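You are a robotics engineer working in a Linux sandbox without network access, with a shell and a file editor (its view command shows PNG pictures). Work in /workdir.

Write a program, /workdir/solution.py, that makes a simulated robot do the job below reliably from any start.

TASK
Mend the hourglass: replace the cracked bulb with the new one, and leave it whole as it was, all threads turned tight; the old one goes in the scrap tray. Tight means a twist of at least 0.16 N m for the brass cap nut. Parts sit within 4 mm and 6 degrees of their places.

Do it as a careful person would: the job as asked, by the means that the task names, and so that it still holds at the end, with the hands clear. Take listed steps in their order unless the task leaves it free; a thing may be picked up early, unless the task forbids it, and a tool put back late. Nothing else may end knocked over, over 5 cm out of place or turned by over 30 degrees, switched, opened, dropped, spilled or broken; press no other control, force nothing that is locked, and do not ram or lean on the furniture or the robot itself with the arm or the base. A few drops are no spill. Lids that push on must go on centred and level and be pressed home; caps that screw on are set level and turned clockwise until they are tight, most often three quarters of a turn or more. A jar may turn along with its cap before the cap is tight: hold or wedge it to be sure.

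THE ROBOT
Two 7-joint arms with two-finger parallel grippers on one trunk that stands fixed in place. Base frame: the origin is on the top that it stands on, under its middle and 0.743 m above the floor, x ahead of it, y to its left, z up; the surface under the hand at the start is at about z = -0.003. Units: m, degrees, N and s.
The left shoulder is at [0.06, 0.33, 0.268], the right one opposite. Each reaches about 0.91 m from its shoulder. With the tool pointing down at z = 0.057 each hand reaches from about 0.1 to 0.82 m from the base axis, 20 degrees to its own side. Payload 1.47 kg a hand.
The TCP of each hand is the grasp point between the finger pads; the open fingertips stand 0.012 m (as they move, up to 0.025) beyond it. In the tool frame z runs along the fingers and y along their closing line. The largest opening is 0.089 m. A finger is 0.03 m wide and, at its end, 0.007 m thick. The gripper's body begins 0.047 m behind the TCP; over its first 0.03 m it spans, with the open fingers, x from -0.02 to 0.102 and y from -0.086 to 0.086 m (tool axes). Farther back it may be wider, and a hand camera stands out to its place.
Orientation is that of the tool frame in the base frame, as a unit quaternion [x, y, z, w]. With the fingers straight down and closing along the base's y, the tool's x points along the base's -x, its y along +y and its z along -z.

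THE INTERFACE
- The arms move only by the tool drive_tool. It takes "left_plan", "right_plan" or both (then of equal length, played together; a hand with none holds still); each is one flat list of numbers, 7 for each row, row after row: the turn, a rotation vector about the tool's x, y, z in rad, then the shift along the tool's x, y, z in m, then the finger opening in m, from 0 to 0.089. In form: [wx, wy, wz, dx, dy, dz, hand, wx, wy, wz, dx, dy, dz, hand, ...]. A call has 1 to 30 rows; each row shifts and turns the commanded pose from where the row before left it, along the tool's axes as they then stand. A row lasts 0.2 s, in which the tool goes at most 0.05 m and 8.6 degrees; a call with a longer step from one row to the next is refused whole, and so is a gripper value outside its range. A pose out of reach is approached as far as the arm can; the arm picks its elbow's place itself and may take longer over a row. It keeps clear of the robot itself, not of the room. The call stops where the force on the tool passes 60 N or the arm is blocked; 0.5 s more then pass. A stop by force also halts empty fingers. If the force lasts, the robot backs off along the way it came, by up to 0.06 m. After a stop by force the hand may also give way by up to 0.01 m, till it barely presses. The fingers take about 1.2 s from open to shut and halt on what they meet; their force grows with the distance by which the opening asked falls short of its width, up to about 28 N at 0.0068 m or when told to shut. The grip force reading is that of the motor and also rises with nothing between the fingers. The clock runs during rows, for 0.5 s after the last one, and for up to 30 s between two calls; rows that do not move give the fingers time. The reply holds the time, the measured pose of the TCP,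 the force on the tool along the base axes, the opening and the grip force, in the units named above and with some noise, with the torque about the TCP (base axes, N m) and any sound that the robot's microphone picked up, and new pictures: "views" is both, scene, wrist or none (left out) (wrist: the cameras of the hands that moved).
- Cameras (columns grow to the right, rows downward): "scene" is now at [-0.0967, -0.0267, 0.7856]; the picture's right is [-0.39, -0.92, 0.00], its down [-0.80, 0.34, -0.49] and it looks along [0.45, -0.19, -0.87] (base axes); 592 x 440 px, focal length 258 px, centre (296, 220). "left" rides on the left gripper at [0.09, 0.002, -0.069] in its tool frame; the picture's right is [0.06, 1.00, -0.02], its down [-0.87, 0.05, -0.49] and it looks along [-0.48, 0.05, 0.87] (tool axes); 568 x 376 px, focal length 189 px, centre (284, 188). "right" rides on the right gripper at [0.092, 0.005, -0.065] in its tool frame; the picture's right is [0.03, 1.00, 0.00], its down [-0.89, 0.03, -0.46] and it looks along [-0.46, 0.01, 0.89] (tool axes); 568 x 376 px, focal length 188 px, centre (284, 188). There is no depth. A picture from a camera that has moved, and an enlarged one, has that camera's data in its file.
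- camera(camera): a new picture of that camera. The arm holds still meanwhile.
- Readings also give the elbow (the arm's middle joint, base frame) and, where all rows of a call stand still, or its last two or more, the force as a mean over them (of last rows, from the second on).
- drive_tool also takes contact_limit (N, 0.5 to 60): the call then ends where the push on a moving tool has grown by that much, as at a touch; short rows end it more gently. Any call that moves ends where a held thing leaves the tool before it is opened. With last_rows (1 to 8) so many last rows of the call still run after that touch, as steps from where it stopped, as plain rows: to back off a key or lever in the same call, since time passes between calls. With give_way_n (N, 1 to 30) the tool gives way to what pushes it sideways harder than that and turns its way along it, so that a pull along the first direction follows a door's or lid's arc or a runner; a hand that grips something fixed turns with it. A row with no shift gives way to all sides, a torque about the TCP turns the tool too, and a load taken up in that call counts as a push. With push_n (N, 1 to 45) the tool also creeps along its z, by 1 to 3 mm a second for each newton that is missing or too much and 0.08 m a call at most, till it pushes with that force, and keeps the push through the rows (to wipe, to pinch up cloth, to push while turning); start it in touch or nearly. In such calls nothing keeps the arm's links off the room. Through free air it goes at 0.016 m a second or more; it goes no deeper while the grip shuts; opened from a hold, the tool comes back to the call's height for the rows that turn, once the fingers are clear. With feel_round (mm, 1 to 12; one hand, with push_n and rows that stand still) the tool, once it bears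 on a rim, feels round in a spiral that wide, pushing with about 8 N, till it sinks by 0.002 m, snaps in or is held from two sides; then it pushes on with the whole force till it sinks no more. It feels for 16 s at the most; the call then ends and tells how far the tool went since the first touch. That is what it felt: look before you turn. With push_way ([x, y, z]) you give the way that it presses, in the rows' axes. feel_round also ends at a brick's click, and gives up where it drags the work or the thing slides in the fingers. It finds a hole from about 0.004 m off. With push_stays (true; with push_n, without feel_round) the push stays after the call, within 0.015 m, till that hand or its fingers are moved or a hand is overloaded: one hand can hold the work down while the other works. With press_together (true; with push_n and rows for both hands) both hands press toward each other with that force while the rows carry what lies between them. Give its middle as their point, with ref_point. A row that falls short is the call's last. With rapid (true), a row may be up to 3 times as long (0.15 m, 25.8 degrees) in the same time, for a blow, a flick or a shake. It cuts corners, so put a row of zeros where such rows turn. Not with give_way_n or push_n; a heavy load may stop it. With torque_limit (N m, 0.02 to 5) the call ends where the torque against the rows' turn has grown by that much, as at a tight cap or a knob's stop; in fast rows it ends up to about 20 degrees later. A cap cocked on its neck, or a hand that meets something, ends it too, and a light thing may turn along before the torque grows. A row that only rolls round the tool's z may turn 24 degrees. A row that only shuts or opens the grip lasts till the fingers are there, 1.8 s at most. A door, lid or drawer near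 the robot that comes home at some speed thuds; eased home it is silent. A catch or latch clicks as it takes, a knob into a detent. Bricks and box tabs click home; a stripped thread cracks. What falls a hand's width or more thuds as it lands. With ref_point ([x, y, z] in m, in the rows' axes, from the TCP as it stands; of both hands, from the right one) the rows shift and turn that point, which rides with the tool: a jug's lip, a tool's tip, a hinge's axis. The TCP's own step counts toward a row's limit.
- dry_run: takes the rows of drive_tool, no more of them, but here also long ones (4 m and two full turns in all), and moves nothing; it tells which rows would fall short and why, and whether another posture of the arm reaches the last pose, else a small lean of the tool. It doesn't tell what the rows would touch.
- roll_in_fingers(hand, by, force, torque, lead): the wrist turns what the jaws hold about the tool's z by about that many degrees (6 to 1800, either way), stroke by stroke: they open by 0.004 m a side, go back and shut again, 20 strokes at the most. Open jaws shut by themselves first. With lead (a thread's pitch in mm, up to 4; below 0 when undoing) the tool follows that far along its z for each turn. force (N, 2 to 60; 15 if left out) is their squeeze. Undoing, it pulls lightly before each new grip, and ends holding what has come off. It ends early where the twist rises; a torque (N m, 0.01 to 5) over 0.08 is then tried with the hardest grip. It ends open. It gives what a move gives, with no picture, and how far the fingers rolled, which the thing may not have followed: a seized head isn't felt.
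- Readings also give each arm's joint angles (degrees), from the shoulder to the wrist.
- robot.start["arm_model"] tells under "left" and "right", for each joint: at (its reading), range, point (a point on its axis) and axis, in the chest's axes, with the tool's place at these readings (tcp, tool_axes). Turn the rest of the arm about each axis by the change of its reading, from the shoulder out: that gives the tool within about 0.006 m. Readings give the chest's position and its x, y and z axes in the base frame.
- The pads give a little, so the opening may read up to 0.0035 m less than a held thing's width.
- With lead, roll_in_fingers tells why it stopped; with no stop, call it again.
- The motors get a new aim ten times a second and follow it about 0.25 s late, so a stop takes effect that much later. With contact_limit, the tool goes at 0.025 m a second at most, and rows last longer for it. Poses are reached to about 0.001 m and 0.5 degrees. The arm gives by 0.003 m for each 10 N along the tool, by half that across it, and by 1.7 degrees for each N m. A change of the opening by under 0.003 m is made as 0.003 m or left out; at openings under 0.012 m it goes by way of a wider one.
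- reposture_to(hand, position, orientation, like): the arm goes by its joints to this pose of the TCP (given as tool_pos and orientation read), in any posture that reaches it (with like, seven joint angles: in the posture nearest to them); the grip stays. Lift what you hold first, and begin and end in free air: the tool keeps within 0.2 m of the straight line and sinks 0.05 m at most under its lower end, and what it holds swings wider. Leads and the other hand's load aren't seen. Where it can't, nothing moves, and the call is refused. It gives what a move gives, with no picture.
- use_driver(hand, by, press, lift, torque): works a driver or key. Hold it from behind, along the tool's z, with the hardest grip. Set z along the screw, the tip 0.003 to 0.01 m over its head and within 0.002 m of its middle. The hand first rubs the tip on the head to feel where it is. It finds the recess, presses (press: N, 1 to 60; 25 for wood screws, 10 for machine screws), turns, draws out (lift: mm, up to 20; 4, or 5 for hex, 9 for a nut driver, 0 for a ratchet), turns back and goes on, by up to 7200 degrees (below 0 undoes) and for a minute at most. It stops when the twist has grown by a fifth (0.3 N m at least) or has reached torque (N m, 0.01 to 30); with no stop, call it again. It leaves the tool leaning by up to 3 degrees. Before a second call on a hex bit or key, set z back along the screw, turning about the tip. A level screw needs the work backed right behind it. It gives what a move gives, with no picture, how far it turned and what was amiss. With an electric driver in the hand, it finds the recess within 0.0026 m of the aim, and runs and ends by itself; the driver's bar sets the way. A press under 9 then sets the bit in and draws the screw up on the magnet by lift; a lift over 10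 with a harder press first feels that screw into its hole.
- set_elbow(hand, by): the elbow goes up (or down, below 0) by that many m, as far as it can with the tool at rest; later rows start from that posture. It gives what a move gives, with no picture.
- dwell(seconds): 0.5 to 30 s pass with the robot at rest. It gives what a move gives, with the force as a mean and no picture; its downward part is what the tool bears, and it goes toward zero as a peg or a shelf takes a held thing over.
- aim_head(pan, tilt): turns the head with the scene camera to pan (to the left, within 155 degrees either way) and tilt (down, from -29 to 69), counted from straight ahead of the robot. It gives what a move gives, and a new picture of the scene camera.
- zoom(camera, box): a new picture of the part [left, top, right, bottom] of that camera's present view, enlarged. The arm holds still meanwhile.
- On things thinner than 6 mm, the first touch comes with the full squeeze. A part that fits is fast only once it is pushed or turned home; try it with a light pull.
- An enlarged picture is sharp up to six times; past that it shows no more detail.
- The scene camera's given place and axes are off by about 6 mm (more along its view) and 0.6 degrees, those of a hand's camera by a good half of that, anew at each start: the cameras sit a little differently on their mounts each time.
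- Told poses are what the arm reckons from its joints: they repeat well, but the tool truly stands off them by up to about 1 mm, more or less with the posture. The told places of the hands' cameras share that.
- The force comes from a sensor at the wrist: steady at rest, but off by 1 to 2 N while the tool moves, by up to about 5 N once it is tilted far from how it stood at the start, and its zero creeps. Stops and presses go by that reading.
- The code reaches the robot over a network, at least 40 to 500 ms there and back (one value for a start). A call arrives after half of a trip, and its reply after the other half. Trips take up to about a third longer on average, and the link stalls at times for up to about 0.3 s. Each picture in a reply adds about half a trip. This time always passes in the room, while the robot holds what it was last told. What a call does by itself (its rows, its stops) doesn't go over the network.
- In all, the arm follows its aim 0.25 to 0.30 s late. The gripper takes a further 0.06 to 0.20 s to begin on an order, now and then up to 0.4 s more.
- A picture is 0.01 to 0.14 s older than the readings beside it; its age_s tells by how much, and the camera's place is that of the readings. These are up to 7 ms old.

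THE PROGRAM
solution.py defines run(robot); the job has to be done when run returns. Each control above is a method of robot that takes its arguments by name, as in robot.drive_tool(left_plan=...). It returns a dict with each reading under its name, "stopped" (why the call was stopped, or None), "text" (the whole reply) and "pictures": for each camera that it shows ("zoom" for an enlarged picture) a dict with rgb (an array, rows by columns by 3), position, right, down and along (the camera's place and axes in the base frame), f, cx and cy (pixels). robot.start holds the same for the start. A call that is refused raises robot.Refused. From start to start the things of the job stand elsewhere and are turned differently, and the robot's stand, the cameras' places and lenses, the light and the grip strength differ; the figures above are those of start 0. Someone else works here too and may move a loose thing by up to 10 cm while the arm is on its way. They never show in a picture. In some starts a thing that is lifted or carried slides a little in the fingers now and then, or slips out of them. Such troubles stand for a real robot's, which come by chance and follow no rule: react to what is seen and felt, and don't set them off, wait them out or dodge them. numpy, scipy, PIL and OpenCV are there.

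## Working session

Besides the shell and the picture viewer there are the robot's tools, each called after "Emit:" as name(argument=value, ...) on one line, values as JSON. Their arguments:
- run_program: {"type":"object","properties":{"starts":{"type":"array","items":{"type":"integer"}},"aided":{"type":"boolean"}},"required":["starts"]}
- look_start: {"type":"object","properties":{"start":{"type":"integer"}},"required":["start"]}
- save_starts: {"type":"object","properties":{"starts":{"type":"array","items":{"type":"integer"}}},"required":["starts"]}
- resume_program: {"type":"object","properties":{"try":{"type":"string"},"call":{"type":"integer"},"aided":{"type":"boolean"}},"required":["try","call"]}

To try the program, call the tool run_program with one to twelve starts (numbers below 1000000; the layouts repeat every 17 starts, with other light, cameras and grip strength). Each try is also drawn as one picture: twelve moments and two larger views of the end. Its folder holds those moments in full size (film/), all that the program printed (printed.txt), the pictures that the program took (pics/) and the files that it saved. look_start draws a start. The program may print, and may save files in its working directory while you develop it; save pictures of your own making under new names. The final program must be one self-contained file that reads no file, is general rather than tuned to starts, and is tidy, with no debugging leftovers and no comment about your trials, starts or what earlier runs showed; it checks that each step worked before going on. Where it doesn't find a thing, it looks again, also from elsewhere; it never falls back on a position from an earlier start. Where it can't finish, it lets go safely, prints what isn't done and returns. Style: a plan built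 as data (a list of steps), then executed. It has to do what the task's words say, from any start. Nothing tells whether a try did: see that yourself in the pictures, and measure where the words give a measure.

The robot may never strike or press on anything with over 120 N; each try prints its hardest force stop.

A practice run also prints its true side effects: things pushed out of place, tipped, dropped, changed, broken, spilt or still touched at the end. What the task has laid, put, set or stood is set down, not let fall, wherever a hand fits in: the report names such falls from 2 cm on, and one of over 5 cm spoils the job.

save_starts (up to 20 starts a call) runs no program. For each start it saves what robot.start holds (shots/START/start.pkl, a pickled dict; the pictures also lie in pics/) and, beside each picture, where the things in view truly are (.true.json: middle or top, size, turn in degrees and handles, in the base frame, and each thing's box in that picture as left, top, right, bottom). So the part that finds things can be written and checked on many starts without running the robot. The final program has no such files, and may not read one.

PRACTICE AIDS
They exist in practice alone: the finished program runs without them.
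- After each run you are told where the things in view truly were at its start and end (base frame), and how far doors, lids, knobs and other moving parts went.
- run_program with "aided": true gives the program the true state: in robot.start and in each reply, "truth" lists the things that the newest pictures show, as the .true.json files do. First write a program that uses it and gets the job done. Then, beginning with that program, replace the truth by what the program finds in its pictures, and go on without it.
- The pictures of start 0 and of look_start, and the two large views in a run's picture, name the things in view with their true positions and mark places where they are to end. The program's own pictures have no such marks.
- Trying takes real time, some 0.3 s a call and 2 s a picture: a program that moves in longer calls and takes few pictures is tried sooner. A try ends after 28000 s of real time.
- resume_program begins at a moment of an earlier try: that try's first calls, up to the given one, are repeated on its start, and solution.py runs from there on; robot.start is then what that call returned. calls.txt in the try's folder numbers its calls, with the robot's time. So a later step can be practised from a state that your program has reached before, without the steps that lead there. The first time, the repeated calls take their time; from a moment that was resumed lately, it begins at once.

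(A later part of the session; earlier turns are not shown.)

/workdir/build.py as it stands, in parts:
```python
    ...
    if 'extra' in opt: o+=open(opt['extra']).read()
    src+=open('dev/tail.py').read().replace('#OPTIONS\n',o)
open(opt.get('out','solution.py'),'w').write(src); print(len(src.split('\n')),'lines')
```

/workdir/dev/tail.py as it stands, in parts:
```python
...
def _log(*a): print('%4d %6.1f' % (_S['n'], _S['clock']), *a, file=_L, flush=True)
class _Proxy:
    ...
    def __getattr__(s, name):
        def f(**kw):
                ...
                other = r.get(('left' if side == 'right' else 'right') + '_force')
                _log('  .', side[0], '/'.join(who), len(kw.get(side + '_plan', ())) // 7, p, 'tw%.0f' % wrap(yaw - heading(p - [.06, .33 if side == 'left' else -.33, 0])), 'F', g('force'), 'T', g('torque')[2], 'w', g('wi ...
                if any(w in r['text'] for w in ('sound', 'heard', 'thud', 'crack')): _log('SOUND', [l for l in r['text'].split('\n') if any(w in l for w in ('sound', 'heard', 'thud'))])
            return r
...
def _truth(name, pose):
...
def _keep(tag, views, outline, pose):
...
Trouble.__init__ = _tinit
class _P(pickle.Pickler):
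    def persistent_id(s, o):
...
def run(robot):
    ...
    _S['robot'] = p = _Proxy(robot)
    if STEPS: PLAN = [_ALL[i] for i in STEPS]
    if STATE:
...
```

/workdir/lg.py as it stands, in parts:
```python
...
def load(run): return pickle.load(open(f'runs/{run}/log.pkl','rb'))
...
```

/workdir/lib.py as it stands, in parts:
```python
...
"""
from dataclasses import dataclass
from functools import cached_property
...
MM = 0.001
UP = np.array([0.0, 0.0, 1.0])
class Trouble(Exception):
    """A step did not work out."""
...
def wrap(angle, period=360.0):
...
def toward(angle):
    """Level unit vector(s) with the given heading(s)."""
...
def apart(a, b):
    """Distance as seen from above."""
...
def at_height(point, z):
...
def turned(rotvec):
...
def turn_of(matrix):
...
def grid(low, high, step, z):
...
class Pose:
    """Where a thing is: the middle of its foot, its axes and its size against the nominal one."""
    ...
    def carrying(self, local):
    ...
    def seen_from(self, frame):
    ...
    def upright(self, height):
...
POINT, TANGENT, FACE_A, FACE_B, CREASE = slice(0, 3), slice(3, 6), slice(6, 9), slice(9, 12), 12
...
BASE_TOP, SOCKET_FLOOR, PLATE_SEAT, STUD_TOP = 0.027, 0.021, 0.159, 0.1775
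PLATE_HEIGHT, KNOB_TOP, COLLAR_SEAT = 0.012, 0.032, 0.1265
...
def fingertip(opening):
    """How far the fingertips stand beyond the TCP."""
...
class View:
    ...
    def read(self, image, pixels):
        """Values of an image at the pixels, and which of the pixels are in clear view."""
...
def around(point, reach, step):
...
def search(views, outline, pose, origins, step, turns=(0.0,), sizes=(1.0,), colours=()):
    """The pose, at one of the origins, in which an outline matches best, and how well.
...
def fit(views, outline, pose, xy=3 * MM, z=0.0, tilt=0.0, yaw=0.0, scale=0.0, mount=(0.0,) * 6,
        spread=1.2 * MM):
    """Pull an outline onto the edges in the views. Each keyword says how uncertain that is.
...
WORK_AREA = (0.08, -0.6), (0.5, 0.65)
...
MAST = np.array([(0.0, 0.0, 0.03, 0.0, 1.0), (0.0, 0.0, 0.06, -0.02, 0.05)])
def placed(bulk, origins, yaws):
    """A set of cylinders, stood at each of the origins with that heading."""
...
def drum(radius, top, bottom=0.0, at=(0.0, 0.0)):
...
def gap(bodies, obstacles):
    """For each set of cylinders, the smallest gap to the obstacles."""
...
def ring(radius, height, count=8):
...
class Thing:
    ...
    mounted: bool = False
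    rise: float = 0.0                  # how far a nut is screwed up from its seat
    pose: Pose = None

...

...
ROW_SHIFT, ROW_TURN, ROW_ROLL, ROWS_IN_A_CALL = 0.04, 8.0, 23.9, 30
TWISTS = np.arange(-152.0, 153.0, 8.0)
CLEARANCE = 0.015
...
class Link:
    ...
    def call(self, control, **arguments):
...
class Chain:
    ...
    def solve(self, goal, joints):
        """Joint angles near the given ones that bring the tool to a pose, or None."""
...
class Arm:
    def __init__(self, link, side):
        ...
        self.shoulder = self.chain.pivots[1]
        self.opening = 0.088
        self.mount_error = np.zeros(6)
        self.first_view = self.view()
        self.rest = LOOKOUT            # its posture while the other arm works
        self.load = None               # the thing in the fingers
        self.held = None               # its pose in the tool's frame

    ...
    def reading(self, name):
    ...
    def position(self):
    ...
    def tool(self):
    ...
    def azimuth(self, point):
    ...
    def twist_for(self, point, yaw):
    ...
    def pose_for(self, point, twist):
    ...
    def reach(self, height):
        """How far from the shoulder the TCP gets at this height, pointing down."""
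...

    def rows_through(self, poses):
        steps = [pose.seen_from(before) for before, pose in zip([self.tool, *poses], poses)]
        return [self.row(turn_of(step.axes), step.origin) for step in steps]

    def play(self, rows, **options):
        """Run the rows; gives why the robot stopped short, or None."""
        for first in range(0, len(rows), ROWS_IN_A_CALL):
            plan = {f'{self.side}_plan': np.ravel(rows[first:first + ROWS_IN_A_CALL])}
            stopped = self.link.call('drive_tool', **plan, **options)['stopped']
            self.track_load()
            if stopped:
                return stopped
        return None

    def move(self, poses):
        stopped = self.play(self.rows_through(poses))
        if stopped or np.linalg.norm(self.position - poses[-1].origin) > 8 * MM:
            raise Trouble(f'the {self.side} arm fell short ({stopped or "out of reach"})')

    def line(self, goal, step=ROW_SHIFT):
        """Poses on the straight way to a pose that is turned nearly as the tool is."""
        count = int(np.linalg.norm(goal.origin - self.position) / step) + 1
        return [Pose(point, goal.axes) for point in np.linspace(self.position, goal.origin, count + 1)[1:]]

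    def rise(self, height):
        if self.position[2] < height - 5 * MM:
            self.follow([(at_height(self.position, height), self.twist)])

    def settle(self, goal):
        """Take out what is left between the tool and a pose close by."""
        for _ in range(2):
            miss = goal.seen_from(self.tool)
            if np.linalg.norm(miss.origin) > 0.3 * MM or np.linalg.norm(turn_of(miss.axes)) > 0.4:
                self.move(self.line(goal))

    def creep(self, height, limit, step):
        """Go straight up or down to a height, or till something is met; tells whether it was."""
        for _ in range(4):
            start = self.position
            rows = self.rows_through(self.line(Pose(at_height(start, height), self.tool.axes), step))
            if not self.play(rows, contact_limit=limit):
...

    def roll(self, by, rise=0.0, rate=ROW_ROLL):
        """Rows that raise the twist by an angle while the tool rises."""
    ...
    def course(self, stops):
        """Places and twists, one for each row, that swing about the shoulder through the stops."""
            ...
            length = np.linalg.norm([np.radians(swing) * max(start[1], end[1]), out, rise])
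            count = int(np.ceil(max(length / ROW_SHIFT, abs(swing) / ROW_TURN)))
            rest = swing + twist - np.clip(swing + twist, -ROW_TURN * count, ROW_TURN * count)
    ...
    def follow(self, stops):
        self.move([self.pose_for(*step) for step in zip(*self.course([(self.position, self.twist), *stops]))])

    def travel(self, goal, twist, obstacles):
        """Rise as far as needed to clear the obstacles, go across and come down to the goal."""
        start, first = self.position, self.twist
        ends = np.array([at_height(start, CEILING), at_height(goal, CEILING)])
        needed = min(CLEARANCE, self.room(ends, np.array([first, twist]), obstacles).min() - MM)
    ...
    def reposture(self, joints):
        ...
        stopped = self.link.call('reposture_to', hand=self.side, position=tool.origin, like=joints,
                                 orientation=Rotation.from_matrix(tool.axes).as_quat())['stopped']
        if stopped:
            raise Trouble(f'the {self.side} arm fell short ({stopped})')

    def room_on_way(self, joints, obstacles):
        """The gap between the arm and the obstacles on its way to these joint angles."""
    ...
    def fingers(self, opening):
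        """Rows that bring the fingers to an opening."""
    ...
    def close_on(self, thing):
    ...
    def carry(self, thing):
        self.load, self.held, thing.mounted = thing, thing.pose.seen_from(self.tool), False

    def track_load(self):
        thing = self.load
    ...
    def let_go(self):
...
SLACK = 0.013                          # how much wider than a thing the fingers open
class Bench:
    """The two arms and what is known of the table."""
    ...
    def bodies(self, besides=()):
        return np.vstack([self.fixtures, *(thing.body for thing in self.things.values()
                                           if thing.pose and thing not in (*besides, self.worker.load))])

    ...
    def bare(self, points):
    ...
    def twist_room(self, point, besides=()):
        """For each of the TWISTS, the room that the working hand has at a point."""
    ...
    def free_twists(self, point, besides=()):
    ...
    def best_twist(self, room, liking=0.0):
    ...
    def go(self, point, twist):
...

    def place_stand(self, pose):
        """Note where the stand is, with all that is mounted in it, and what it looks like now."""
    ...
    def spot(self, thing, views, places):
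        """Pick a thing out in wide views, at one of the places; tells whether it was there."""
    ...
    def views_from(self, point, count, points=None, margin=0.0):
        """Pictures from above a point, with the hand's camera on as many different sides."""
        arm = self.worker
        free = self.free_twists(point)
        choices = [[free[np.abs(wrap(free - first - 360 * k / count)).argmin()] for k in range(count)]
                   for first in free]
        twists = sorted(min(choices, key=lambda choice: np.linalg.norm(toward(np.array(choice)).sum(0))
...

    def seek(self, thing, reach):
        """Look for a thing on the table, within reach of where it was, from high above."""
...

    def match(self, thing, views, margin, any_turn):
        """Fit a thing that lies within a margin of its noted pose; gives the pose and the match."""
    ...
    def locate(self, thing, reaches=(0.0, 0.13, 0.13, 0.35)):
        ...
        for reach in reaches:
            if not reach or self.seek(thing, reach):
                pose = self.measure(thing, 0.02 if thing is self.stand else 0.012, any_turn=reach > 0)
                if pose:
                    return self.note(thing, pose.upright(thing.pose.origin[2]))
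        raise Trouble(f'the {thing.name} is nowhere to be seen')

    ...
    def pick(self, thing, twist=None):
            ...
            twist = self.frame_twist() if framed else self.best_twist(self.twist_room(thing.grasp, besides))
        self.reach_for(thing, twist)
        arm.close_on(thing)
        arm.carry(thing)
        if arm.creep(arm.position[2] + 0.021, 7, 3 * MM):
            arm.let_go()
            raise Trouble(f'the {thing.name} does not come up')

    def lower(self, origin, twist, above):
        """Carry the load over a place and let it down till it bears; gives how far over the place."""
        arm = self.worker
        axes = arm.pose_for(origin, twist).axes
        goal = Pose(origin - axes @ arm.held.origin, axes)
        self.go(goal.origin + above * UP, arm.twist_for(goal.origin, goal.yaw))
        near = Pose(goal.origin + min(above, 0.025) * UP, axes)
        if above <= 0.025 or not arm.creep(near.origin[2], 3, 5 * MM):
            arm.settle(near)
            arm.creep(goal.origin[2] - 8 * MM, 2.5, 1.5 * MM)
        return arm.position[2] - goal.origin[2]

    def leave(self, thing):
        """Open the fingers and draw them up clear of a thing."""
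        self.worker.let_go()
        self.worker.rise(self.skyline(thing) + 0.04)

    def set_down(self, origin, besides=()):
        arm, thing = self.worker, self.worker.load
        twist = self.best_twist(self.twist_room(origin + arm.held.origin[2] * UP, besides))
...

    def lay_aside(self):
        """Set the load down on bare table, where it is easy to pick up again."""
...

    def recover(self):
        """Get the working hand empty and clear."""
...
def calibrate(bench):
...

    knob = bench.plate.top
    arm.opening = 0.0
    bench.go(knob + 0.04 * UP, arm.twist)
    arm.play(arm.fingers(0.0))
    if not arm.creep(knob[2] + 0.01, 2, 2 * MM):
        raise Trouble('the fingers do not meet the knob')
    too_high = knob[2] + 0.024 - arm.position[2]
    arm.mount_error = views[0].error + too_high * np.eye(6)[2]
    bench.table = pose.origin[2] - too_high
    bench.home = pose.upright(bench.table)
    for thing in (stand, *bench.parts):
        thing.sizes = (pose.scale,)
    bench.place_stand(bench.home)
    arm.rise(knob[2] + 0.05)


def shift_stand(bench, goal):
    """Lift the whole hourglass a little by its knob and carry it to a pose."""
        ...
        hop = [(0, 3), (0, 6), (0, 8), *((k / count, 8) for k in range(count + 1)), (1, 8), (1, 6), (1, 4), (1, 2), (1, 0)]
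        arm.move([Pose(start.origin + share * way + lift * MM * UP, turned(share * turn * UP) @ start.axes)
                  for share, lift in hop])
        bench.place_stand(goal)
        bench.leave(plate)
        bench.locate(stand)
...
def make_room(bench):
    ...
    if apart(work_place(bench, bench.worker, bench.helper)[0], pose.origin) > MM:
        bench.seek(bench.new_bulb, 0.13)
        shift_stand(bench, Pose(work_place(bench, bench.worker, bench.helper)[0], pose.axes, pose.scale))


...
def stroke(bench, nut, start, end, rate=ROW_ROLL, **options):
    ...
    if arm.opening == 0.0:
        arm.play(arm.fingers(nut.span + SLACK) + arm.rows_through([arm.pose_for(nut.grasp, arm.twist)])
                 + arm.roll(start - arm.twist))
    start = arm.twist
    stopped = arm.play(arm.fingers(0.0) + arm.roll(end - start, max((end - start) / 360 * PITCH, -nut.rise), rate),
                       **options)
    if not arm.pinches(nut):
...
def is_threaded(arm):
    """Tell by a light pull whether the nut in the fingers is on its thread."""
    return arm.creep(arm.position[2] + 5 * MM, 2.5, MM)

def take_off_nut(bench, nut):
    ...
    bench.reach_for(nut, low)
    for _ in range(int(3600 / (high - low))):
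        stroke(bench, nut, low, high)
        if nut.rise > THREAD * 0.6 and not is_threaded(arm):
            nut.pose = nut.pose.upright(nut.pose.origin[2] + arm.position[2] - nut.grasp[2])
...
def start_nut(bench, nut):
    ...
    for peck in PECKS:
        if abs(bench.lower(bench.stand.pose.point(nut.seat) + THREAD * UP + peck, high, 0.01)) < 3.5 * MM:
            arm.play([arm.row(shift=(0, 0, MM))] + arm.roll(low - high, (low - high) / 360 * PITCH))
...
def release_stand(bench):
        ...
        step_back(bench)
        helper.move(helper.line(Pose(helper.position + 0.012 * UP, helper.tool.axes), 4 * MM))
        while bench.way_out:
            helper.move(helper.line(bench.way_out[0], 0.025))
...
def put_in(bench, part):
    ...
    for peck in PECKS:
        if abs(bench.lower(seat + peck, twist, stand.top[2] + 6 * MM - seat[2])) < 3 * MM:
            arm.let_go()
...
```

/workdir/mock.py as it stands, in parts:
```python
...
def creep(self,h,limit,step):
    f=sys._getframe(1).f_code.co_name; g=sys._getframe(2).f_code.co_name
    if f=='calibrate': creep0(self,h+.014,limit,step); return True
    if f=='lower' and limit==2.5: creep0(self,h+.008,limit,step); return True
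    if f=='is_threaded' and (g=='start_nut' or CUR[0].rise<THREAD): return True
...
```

View /workdir/v/f.png

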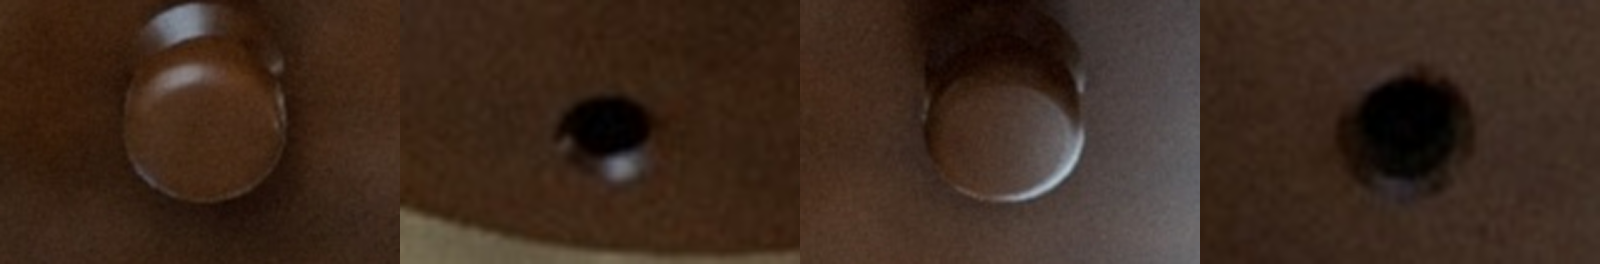

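```bash
cd /workdir && mkdir -p dev/old && cp dev/p?_*.py dev/old/ && cat > ed.py <<'EOF'
import glob
def sub(part,a,b):
    f=glob.glob(f'dev/p{part}_*.py')[0] if isinstance(part,int) else part; s=open(f).read()
    assert s.count(a)==1,(f,s.count(a),a[:70]); open(f,'w').write(s.replace(a,b))
def between(part,a,b,new):
    """replace from the start of a up to (not including) b"""
    f=glob.glob(f'dev/p{part}_*.py')[0] if isinstance(part,int) else part; s=open(f).read()
    assert s.count(a)==1,(f,s.count(a),a[:70]); i=s.index(a); j=s.index(b,i+1) if b else len(s)
    open(f,'w').write(s[:i]+new+s[j:])
EOF
python - <<'EOF'
from ed import *
# ---------------- arm
sub(5,"""        self.opening = 0.088
""","""        self.aim = self.tool           # the commanded pose, from which the next rows start
        self.opening = 0.088
""")
between(5,"    def rows_through(self, poses):","    def roll(self",'''    def rows_through(self, poses):
        steps = [pose.seen_from(before) for before, pose in zip([self.aim, *poses], poses)]
        return [self.row(turn_of(step.axes), step.origin) for step in steps]

    def play(self, rows, **options):
        """Run the rows; gives why the robot stopped short, or None."""
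        for first in range(0, len(rows), ROWS_IN_A_CALL):
            part = rows[first:first + ROWS_IN_A_CALL]
            stopped = self.link.call('drive_tool', **{f'{self.side}_plan': np.ravel(part)}, **options)['stopped']
            for row in part:
                self.aim = self.tool if stopped else self.aim.carrying(Pose(row[3:6], turned(np.degrees(row[:3]))))
            self.track_load()
            if stopped:
                return stopped
        return None

    def move(self, poses):
        """Go through the poses, in free air."""
        stopped = self.play(self.rows_through(poses))
        miss = poses[-1].seen_from(self.tool)
        if np.linalg.norm(miss.origin) > 2 * MM or np.linalg.norm(turn_of(miss.axes)) > 0.9:
            self.aim = self.tool
        if stopped or np.linalg.norm(miss.origin) > 8 * MM:
            raise Trouble(f'the {self.side} arm fell short ({stopped or "out of reach"})')

    def line(self, goal, step=ROW_SHIFT):
        """Poses on the straight way to a pose."""
        way = goal.seen_from(self.aim)
        turn = turn_of(way.axes)
        count = int(max(np.linalg.norm(way.origin) / step, np.linalg.norm(turn) / ROW_TURN)) + 1
        return [self.aim.carrying(Pose(share * way.origin, turned(share * turn)))
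                for share in np.arange(1, count + 1) / count]

    def rise(self, height):
        if self.position[2] < height - 5 * MM:
            self.follow([(at_height(self.position, height), self.twist)])

    def settle(self, goal):
        """Take out what is left between the tool and a pose close by."""
        for _ in range(3):
            if np.linalg.norm((goal.origin - self.position) * [1, 1, 0.6]) > 0.7 * MM:
                self.aim = Pose(0.3 * self.aim.origin + 0.7 * self.position, self.aim.axes)
                self.move(self.line(goal))

    def creep(self, height, limit, step):
        """Go straight up or down to a height, or till something is met; tells whether it was."""
        for attempt in range(5):
            start = self.position
            rows = self.rows_through(self.line(Pose(at_height(self.aim.origin, height), self.aim.axes), step))
            if not self.play(rows, contact_limit=limit):
                return False
            if attempt and abs(self.position[2] - start[2]) < 1.5 * MM:
                break
        return True

''')
sub(5,"count = int(np.ceil(max(length / ROW_SHIFT, abs(swing) / ROW_TURN)))","count = int(np.ceil(max(length / ROW_SHIFT, abs(swing) / ROW_TURN, abs(twist) / 360)))")
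sub(5,"""        self.move([self.pose_for(*step) for step in zip(*self.course([(self.position, self.twist), *stops]))])
""","""        start = self.aim.origin, self.twist_for(self.aim.origin, self.aim.yaw)
        self.move([self.pose_for(*step) for step in zip(*self.course([start, *stops]))])
""")
sub(5,"""        start, first = self.position, self.twist
        ends""","""        start, first = self.aim.origin, self.twist_for(self.aim.origin, self.aim.yaw)
        ends""")
sub(5,""".as_quat())['stopped']
""",""".as_quat())['stopped']
        self.aim = self.tool
""")
sub(5,"""    def room_on_way(self""",'''    def straighten(self, obstacles):
        """Where the elbow has wandered off to one side, bring it back over the line to the hand."""
        if abs(self.reading('joint angles')[2]) > 30:
            self.rise(0.275 + (self.held.origin[2] - 0.025 if self.load else 0))
            sign = self.chain.spindles[0, 2]
            seed = np.array([sign * self.azimuth(self.position), 0, 0, 120, 0, 60, -sign * self.twist])
            joints = self.chain.solve(self.aim, seed)
            if joints is not None and self.room_on_way(joints, obstacles) > CLEARANCE:
                with suppress(Trouble):
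                    self.reposture(joints)

    def room_on_way(self''')
sub(1,"from dataclasses","from contextlib import suppress\nfrom dataclasses")
sub(5,"""        self.load, self.held, thing.mounted = thing, thing.pose.seen_from(self.tool), False
""","""        self.load, self.held, thing.mounted = thing, thing.pose.seen_from(self.tool), False
        self.held.origin[1] = 0.0
""")
# ---------------- bench
sub(6,"""    def place_stand(self, pose):""","""    def straighten(self):
        self.worker.straighten(self.bodies())

    def place_stand(self, pose):""")
sub(6,"""        arm = self.worker
        free = self.free_twists(point)
""","""        arm = self.worker
        self.straighten()
        free = self.free_twists(point)
""")
between(6,"    def seek(self","    def match(self",'''    def lookouts(self, middle):
        """Two places and twists, far apart, from which the hand's camera looks at a point from aside."""
        arm = self.worker
        offsets, sides = np.array(list(product((0.05, 0.11, 0.17, 0.25), range(0, 360, 15)))).T
        points = middle + offsets[:, None] * toward(sides)
        twists = np.clip(arm.twist_for(points, sides), TWISTS[0], TWISTS[-1])
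        radii = apart(points, arm.shoulder)
        wants = [0.24 - radii, radii - arm.reach(middle[2]) + 0.03, 0.07 - arm.room(points, twists, self.obstacles())]
        effort = np.abs(offsets - 0.11) + 1e-4 * np.abs(twists) + 10 * np.maximum(wants, 0).sum(0)
        pairs = effort + effort[:, None] + 0.001 * np.maximum(120 - np.abs(wrap(sides - sides[:, None])), 0)
        chosen = sorted(np.unravel_index(pairs.argmin(), pairs.shape), key=lambda i: abs(twists[i] - arm.twist))
        return [(points[i], twists[i]) for i in chosen]

    def seek(self, thing, reach):
        """Look for a thing on the table, within reach of where it was, from high above."""
        arm, middle = self.worker, at_height(thing.pose.origin, self.table)
        self.straighten()
        arm.rise(0.25)
        arm.opening = 0.088
        views = []
        for point, twist in self.lookouts(middle + 0.3 * UP):
            self.go(point, twist)
            views.append(arm.view())
        return self.spot(thing, views, around(middle, reach, thing.step))

''')
between(6,"        self.reach_for(thing, twist)\n        arm.close_on","    def leave(self",'''        self.reach_for(thing, twist)
        arm.close_on(thing)
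        if thing is self.plate:
            view = arm.view(thing.pose.point(thing.detail[:, POINT]), 5 * MM)
            pose, _ = search([view], thing.detail, thing.pose, around(thing.pose.origin, 2 * MM, MM), MM, range(-16, 17))
            thing.pose = Pose(thing.pose.origin, fit([view], thing.detail, pose, yaw=2.0)[0].axes, pose.scale)
        arm.carry(thing)
        if arm.creep(arm.position[2] + 0.021, 7, 3 * MM):
            arm.let_go()
            raise Trouble(f'the {thing.name} does not come up')

    def lower(self, origin, twist, above, push=2.5):
        """Carry the load over a place and let it down till it bears; gives how far over the place."""
        arm = self.worker
        axes = arm.pose_for(origin, twist).axes
        goal = Pose(origin - axes @ arm.held.origin, axes)
        if apart(arm.position, goal.origin) < 8 * MM:
            arm.rise(goal.origin[2] + above)
        self.go(goal.origin + above * UP, arm.twist_for(goal.origin, goal.yaw))
        near = Pose(goal.origin + min(above, 0.03) * UP, axes)
        if above <= 0.03 or not arm.creep(near.origin[2], 3, 5 * MM):
            arm.settle(near)
            arm.creep(goal.origin[2] - 0.012, push, 1.5 * MM)
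        return arm.position[2] - goal.origin[2]

''')
between(6,"    def lay_aside(self):","    def recover(self",'''    def free_place(self, bulk, height):
        """A place on bare table near the stand, with room for a bulk and for the hand at a height over it."""
        arm, obstacles = self.worker, self.obstacles()
        places = grid(*WORK_AREA, 0.015, self.table)
        places = places[np.abs(apart(places, arm.shoulder) - 0.43) < 0.16]
        places = places[self.bare(places[:, None] + ring(bulk[0, 2] + 0.02, 0.0, 12)).mean(1) > 0.8]
        if not len(places):
            raise Trouble('there is no bare table in reach')
        room = np.array([arm.room(places + height * UP, twist, obstacles) for twist in TWISTS[::4]])
        wants = [0.045 - gap(placed(bulk, places, 0), obstacles), np.maximum(CLEARANCE - room, 0).mean(0) / 2,
                 (0.22 - apart(places, MAST[0])) / 3, (0.25 - apart(places, self.helper.shoulder)) / 3]
        return places[np.argmin(apart(places, self.stand.pose.origin) + 20 * np.maximum(wants, 0).sum(0))]

    def lay_aside(self):
        """Set the load down where it is easy to pick up again."""
        self.straighten()
        self.set_down(self.free_place(self.worker.load.bulk, self.worker.held.origin[2]))

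    def touch(self, point):
        """The height at which the shut fingers meet a surface that is near a point."""
        arm = self.worker
        arm.play(arm.fingers(0.0))
        self.go(point + 0.045 * UP, self.best_twist(self.twist_room(point + 0.045 * UP), arm.twist))
        if not arm.creep(point[2] + 0.006, 2, 2 * MM):
            raise Trouble('the fingers meet nothing where a surface was seen')
        height = arm.position[2] - fingertip(0.0)
        arm.rise(point[2] + 0.05)
        return height

''')
sub(6,"""            if not reach or self.seek(thing, reach):""","""            if self.seek(thing, reach) if reach else not thing.dropped:""")
sub(6,"""                if pose:
                    return self.note""","""                if pose:
                    thing.dropped = False
                    return self.note""")
sub(6,"""if thing.pose and thing not in (*besides, self.worker.load))])""","""if thing.pose and not thing.dropped and thing not in (*besides, self.worker.load))])""")
sub(4,"""    rise: float""","""    dropped: bool = False
    rise: float""")
sub(5,"""                self.load = None
                raise Trouble(f'the {thing.name} slipped""","""                self.load, thing.dropped = None, True
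                raise Trouble(f'the {thing.name} slipped""")
# ---------------- steps
between(7,"    knob = bench.plate.top\n","def shift_stand",'''    knob = bench.plate.top
    top = bench.touch(knob)
    table = bench.touch(bench.free_place(drum(0.02, 0.02), fingertip(0.0)) + (top - knob[2] + pose.origin[2] - bench.table) * UP)
    scale = (top - table) / (PLATE_SEAT + KNOB_TOP)
    if abs(scale - pose.scale) > 0.05:
        raise Trouble('the hourglass does not feel as tall as it looks')
    camera = np.mean([(view.origin - knob) @ view.tool.axes for view in views], axis=0)
    arm.mount_error = views[0].error + np.pad((scale / pose.scale - 1) * camera + (knob[2] - top) * UP, (0, 3))
    bench.table, bench.home = table, Pose(at_height(pose.origin, table), pose.axes, scale)
    for thing in (stand, *bench.parts):
        thing.sizes = (scale,)
    bench.place_stand(bench.home)


''')
sub(7,"""        arm.move([Pose(start.origin + share * way + lift * MM * UP, turned(share * turn * UP) @ start.axes)
                  for share, lift in hop])
        bench.place_stand(goal)
""","""        held = stand.pose.seen_from(start)
        arm.play(arm.rows_through([Pose(start.origin + share * way + lift * MM * UP, turned(share * turn * UP) @ start.axes)
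                                   for share, lift in hop]))
        bench.place_stand(arm.tool.carrying(held).upright(bench.table))
""")
sub(7,"""        bench.seek(bench.new_bulb, 0.13)
        shift_stand""","""        bench.seek(bench.new_bulb, 0.13)
        bench.locate(bench.stand)
        shift_stand""")
sub(7,"""        arm.play(arm.fingers(nut.span + SLACK) + arm.rows_through([arm.pose_for(nut.grasp, arm.twist)])
                 + arm.roll(start - arm.twist))
""","""        arm.play(arm.fingers(nut.span + SLACK) + arm.rows_through([arm.pose_for(nut.grasp, arm.twist)])
                 + arm.roll(start - arm.twist))
        if np.linalg.norm(arm.position - nut.grasp) > 1.5 * MM:
            arm.settle(arm.pose_for(nut.grasp, start))
""")
sub(7,"return arm.creep(arm.position[2] + 5 * MM, 2.5, MM)","return arm.creep(arm.position[2] + 0.012, 2.5, MM)")
sub(7,"THREAD * UP + peck, high, 0.01)) < 3.5 * MM","THREAD * UP + peck, high, 0.015)) < 3.5 * MM")
sub(7,"""    for _ in range(int(3600 / (high - low))):
        if stroke(bench, nut, high, low, ROW_ROLL if nut.rise > 1.5 * MM else 16, torque_limit=SNUG)[1]:
""","""    stopped = False
    for _ in range(int(3600 / (high - low)) + 4):
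        rate = 4 if stopped else ROW_ROLL if nut.rise > 1.5 * MM else 16
        turn, stopped = stroke(bench, nut, min(high, low + 60) if stopped else high, low, rate, torque_limit=SNUG)
        if stopped and rate == 4:
""")
sub(7,"""        helper.move(helper.line(Pose(helper.position + 0.012 * UP, helper.tool.axes), 4 * MM))
""","""        with suppress(Trouble):
            helper.move(helper.line(Pose(helper.position + 0.025 * UP, helper.tool.axes), 4 * MM))
""")
sub(7,"""        if abs(bench.lower(seat + peck, twist, stand.top[2] + 6 * MM - seat[2])) < 3 * MM:""","""        if abs(bench.lower(seat + peck, twist, stand.top[2] + 8 * MM - seat[2], 7 if part is bench.plate else 4)) < 3 * MM:""")
# debug tail: in-hand pictures with truth
sub('dev/tail.py',"class _P(pickle","""def _inhand(arm, tag):
    t = arm.load
    if not t or not _S.get('aided'): return
    t.pose = arm.tool.carrying(arm.held); v = arm.view(t.pose.point(t.outline[:, POINT]), 0.008)
    e = _truth(t.name, t.pose); _log('inhand', tag, t.name, e, 'toolyaw %.0f' % arm.tool.yaw); _keep('inhand ' + tag + ' ' + t.name, [v], t.outline, t.pose)
_carry, _lower = Arm.carry, Bench.lower
def _c(self, thing): _carry(self, thing); _inhand(self, 'grip')
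def _w(self, *a):
    r = _lower(self, *a); _log('lowered %.1f' % (r * 1e3)); _inhand(self.worker, 'down'); return r
Arm.carry, Bench.lower = _c, _w
class _P(pickle""")
sub('dev/tail.py',"    if STEPS: PLAN","    _S['aided'] = 'truth' in robot.start\n    if STEPS: PLAN")
sub('dev/tail.py',"'w', g('width'), 'q'","'w', g('width'), 'e%.2f' % g('elbow')[2], 'q'")
sub('dev/tail.py',"                if any(w in r['text']","                if not r['stopped'] and ('short' in r['text'] or 'reach' in r['text']): _log('TEXT', [l[:300] for l in r['text'].split('\\n') if 'short' in l or 'reach' in l])\n                if any(w in r['text']")
sub('mock.py',"if f=='calibrate': creep0(self,h+.014,limit,step); return True","if f=='touch': creep0(self,h+.0186,limit,step); return True")
sub('mock.py',"if f=='lower' and limit==2.5: creep0(self,h+.008","if f=='lower' and limit!=3: creep0(self,h+.012")
EOF
python build.py final out=lib.py && (python mock.py 17 18 19 20 > /tmp/m1 2>&1 & python mock.py 25 26 27 28 > /tmp/m2 2>&1; wait; cut -c1-330 /tmp/m1 /tmp/m2)
```

```text
1554 lines
0 views 3 walls [-0.8   0.96] err [3, 2, 7, 3] 5s right [  0. -50.] shift [0. 0.] [304, 304, 304] [ 0.45 -0.51] [ 0.47 -0.43] [ 0.39 -0.54] [ 0.44 -0.28] [ 0.35 -0.6 ] hold 0 [ 54.  72.  -0.  47.  57.  64. -17.] 1s [304, 304, 304] t828 calls 357 pics 69
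1 views 3 walls [-0.8  1. ] err [2, 1, 4, 2] 5s left [ 60. -85.] shift [0.03 0.01] [304, 304, 304] [0.22 0.03] [ 0.2  -0.06] [0.39 0.11] [0.5  0.28] [0.44 0.16] hold 0 [-14.   6.   2. 157.  42.  62. -75.] 1s [128, 304, 120] t896 calls 388 pics 77
   no IK [ 0.431 -0.282  0.43 ]
2 views 3 walls [-0.8  1. ] err [5, 3, 8, 1] 5s left [ 60. -85.] shift [0. 0.] [304, 304, 304] [ 0.23 -0.  ] [ 0.18 -0.12] [0.42 0.18] [0.48 0.38] [0.41 0.01] hold 0 [ -1.  10.   2. 151.  64.  56. -67.] 1s [304, 304, 120] t849 calls 356 pics 69
3 views 3 walls [-0.56  1.  ] err [12, 10, 16, 7] 5s left [ 60. -60.] shift [0. 0.] [304, 304, 304] [0.37 0.07] [0.35 0.15] [ 0.19 -0.12] [0.46 0.49] [0.36 0.23] hold 0 [ -1.  15.   2. 142.  60.  58. 116.] 1s [304, 304, 48] t858 calls 358 pics 69
   no IK [0.098 0.126 0.113]
   no IK [0.098 0.126 0.113]
   no IK [0.098 0.126 0.134]
8 views 3 walls [-0.5   0.92] err [5, 5, 24, 15] 5s left [0. 0.] shift [ 0.04 -0.01] [304, 304, 304] [ 0.28 -0.19] [0.28 0.12] [ 0.38 -0.09] [0.37 0.03] [ 0.34 -0.15] hold 0 [ 22.   7.   2. 155.  52.  59. 109.] 1s [96, 304, 304] t872 calls 387 pics 77
9 views 3 walls [-0.76  1.  ] err [11, 3, 8, 1] 4s left [ 60. -85.] shift [-0.01  0.13] [304, 304, 304] [0.23 0.05] [0.37 0.08] [0.4  0.14] [0.45 0.31] [0.15 0.07] hold 0 [ 14.   8.   2. 153.  40.  63. -74.] 1s [104, 304, 72] t915 calls 389 pics 77
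10 views 3 walls [-0.5   0.82] err [7, 6, 5, 4] 5s left [0. 0.] shift [0. 0.] [304, 304, 304] [ 0.21 -0.03] [ 0.18 -0.1 ] [ 0.29 -0.  ] [0.41 0.57] [ 0.46 -0.1 ] hold 0 [ -3.  13.   2. 146.  60.  58. 115.] 1s [304, 304, 40] t864 calls 360 pics 69
11 views 3 walls [-0.6  1. ] err [10, 2, 5, 7] 5s left [  0. -25.] shift [0. 0.] [304, 304, 304] [0.22 0.08] [ 0.29 -0.21] [ 0.2  -0.12] [0.36 0.57] [ 0.5  -0.06] hold 0 [  9.  19.   3. 138.  66.  55. 120.] 1s [304, 304, 120] t847 calls 356 pics 69
```

```bash
cd /workdir && python build.py debug
```

```text
1649 lines
```

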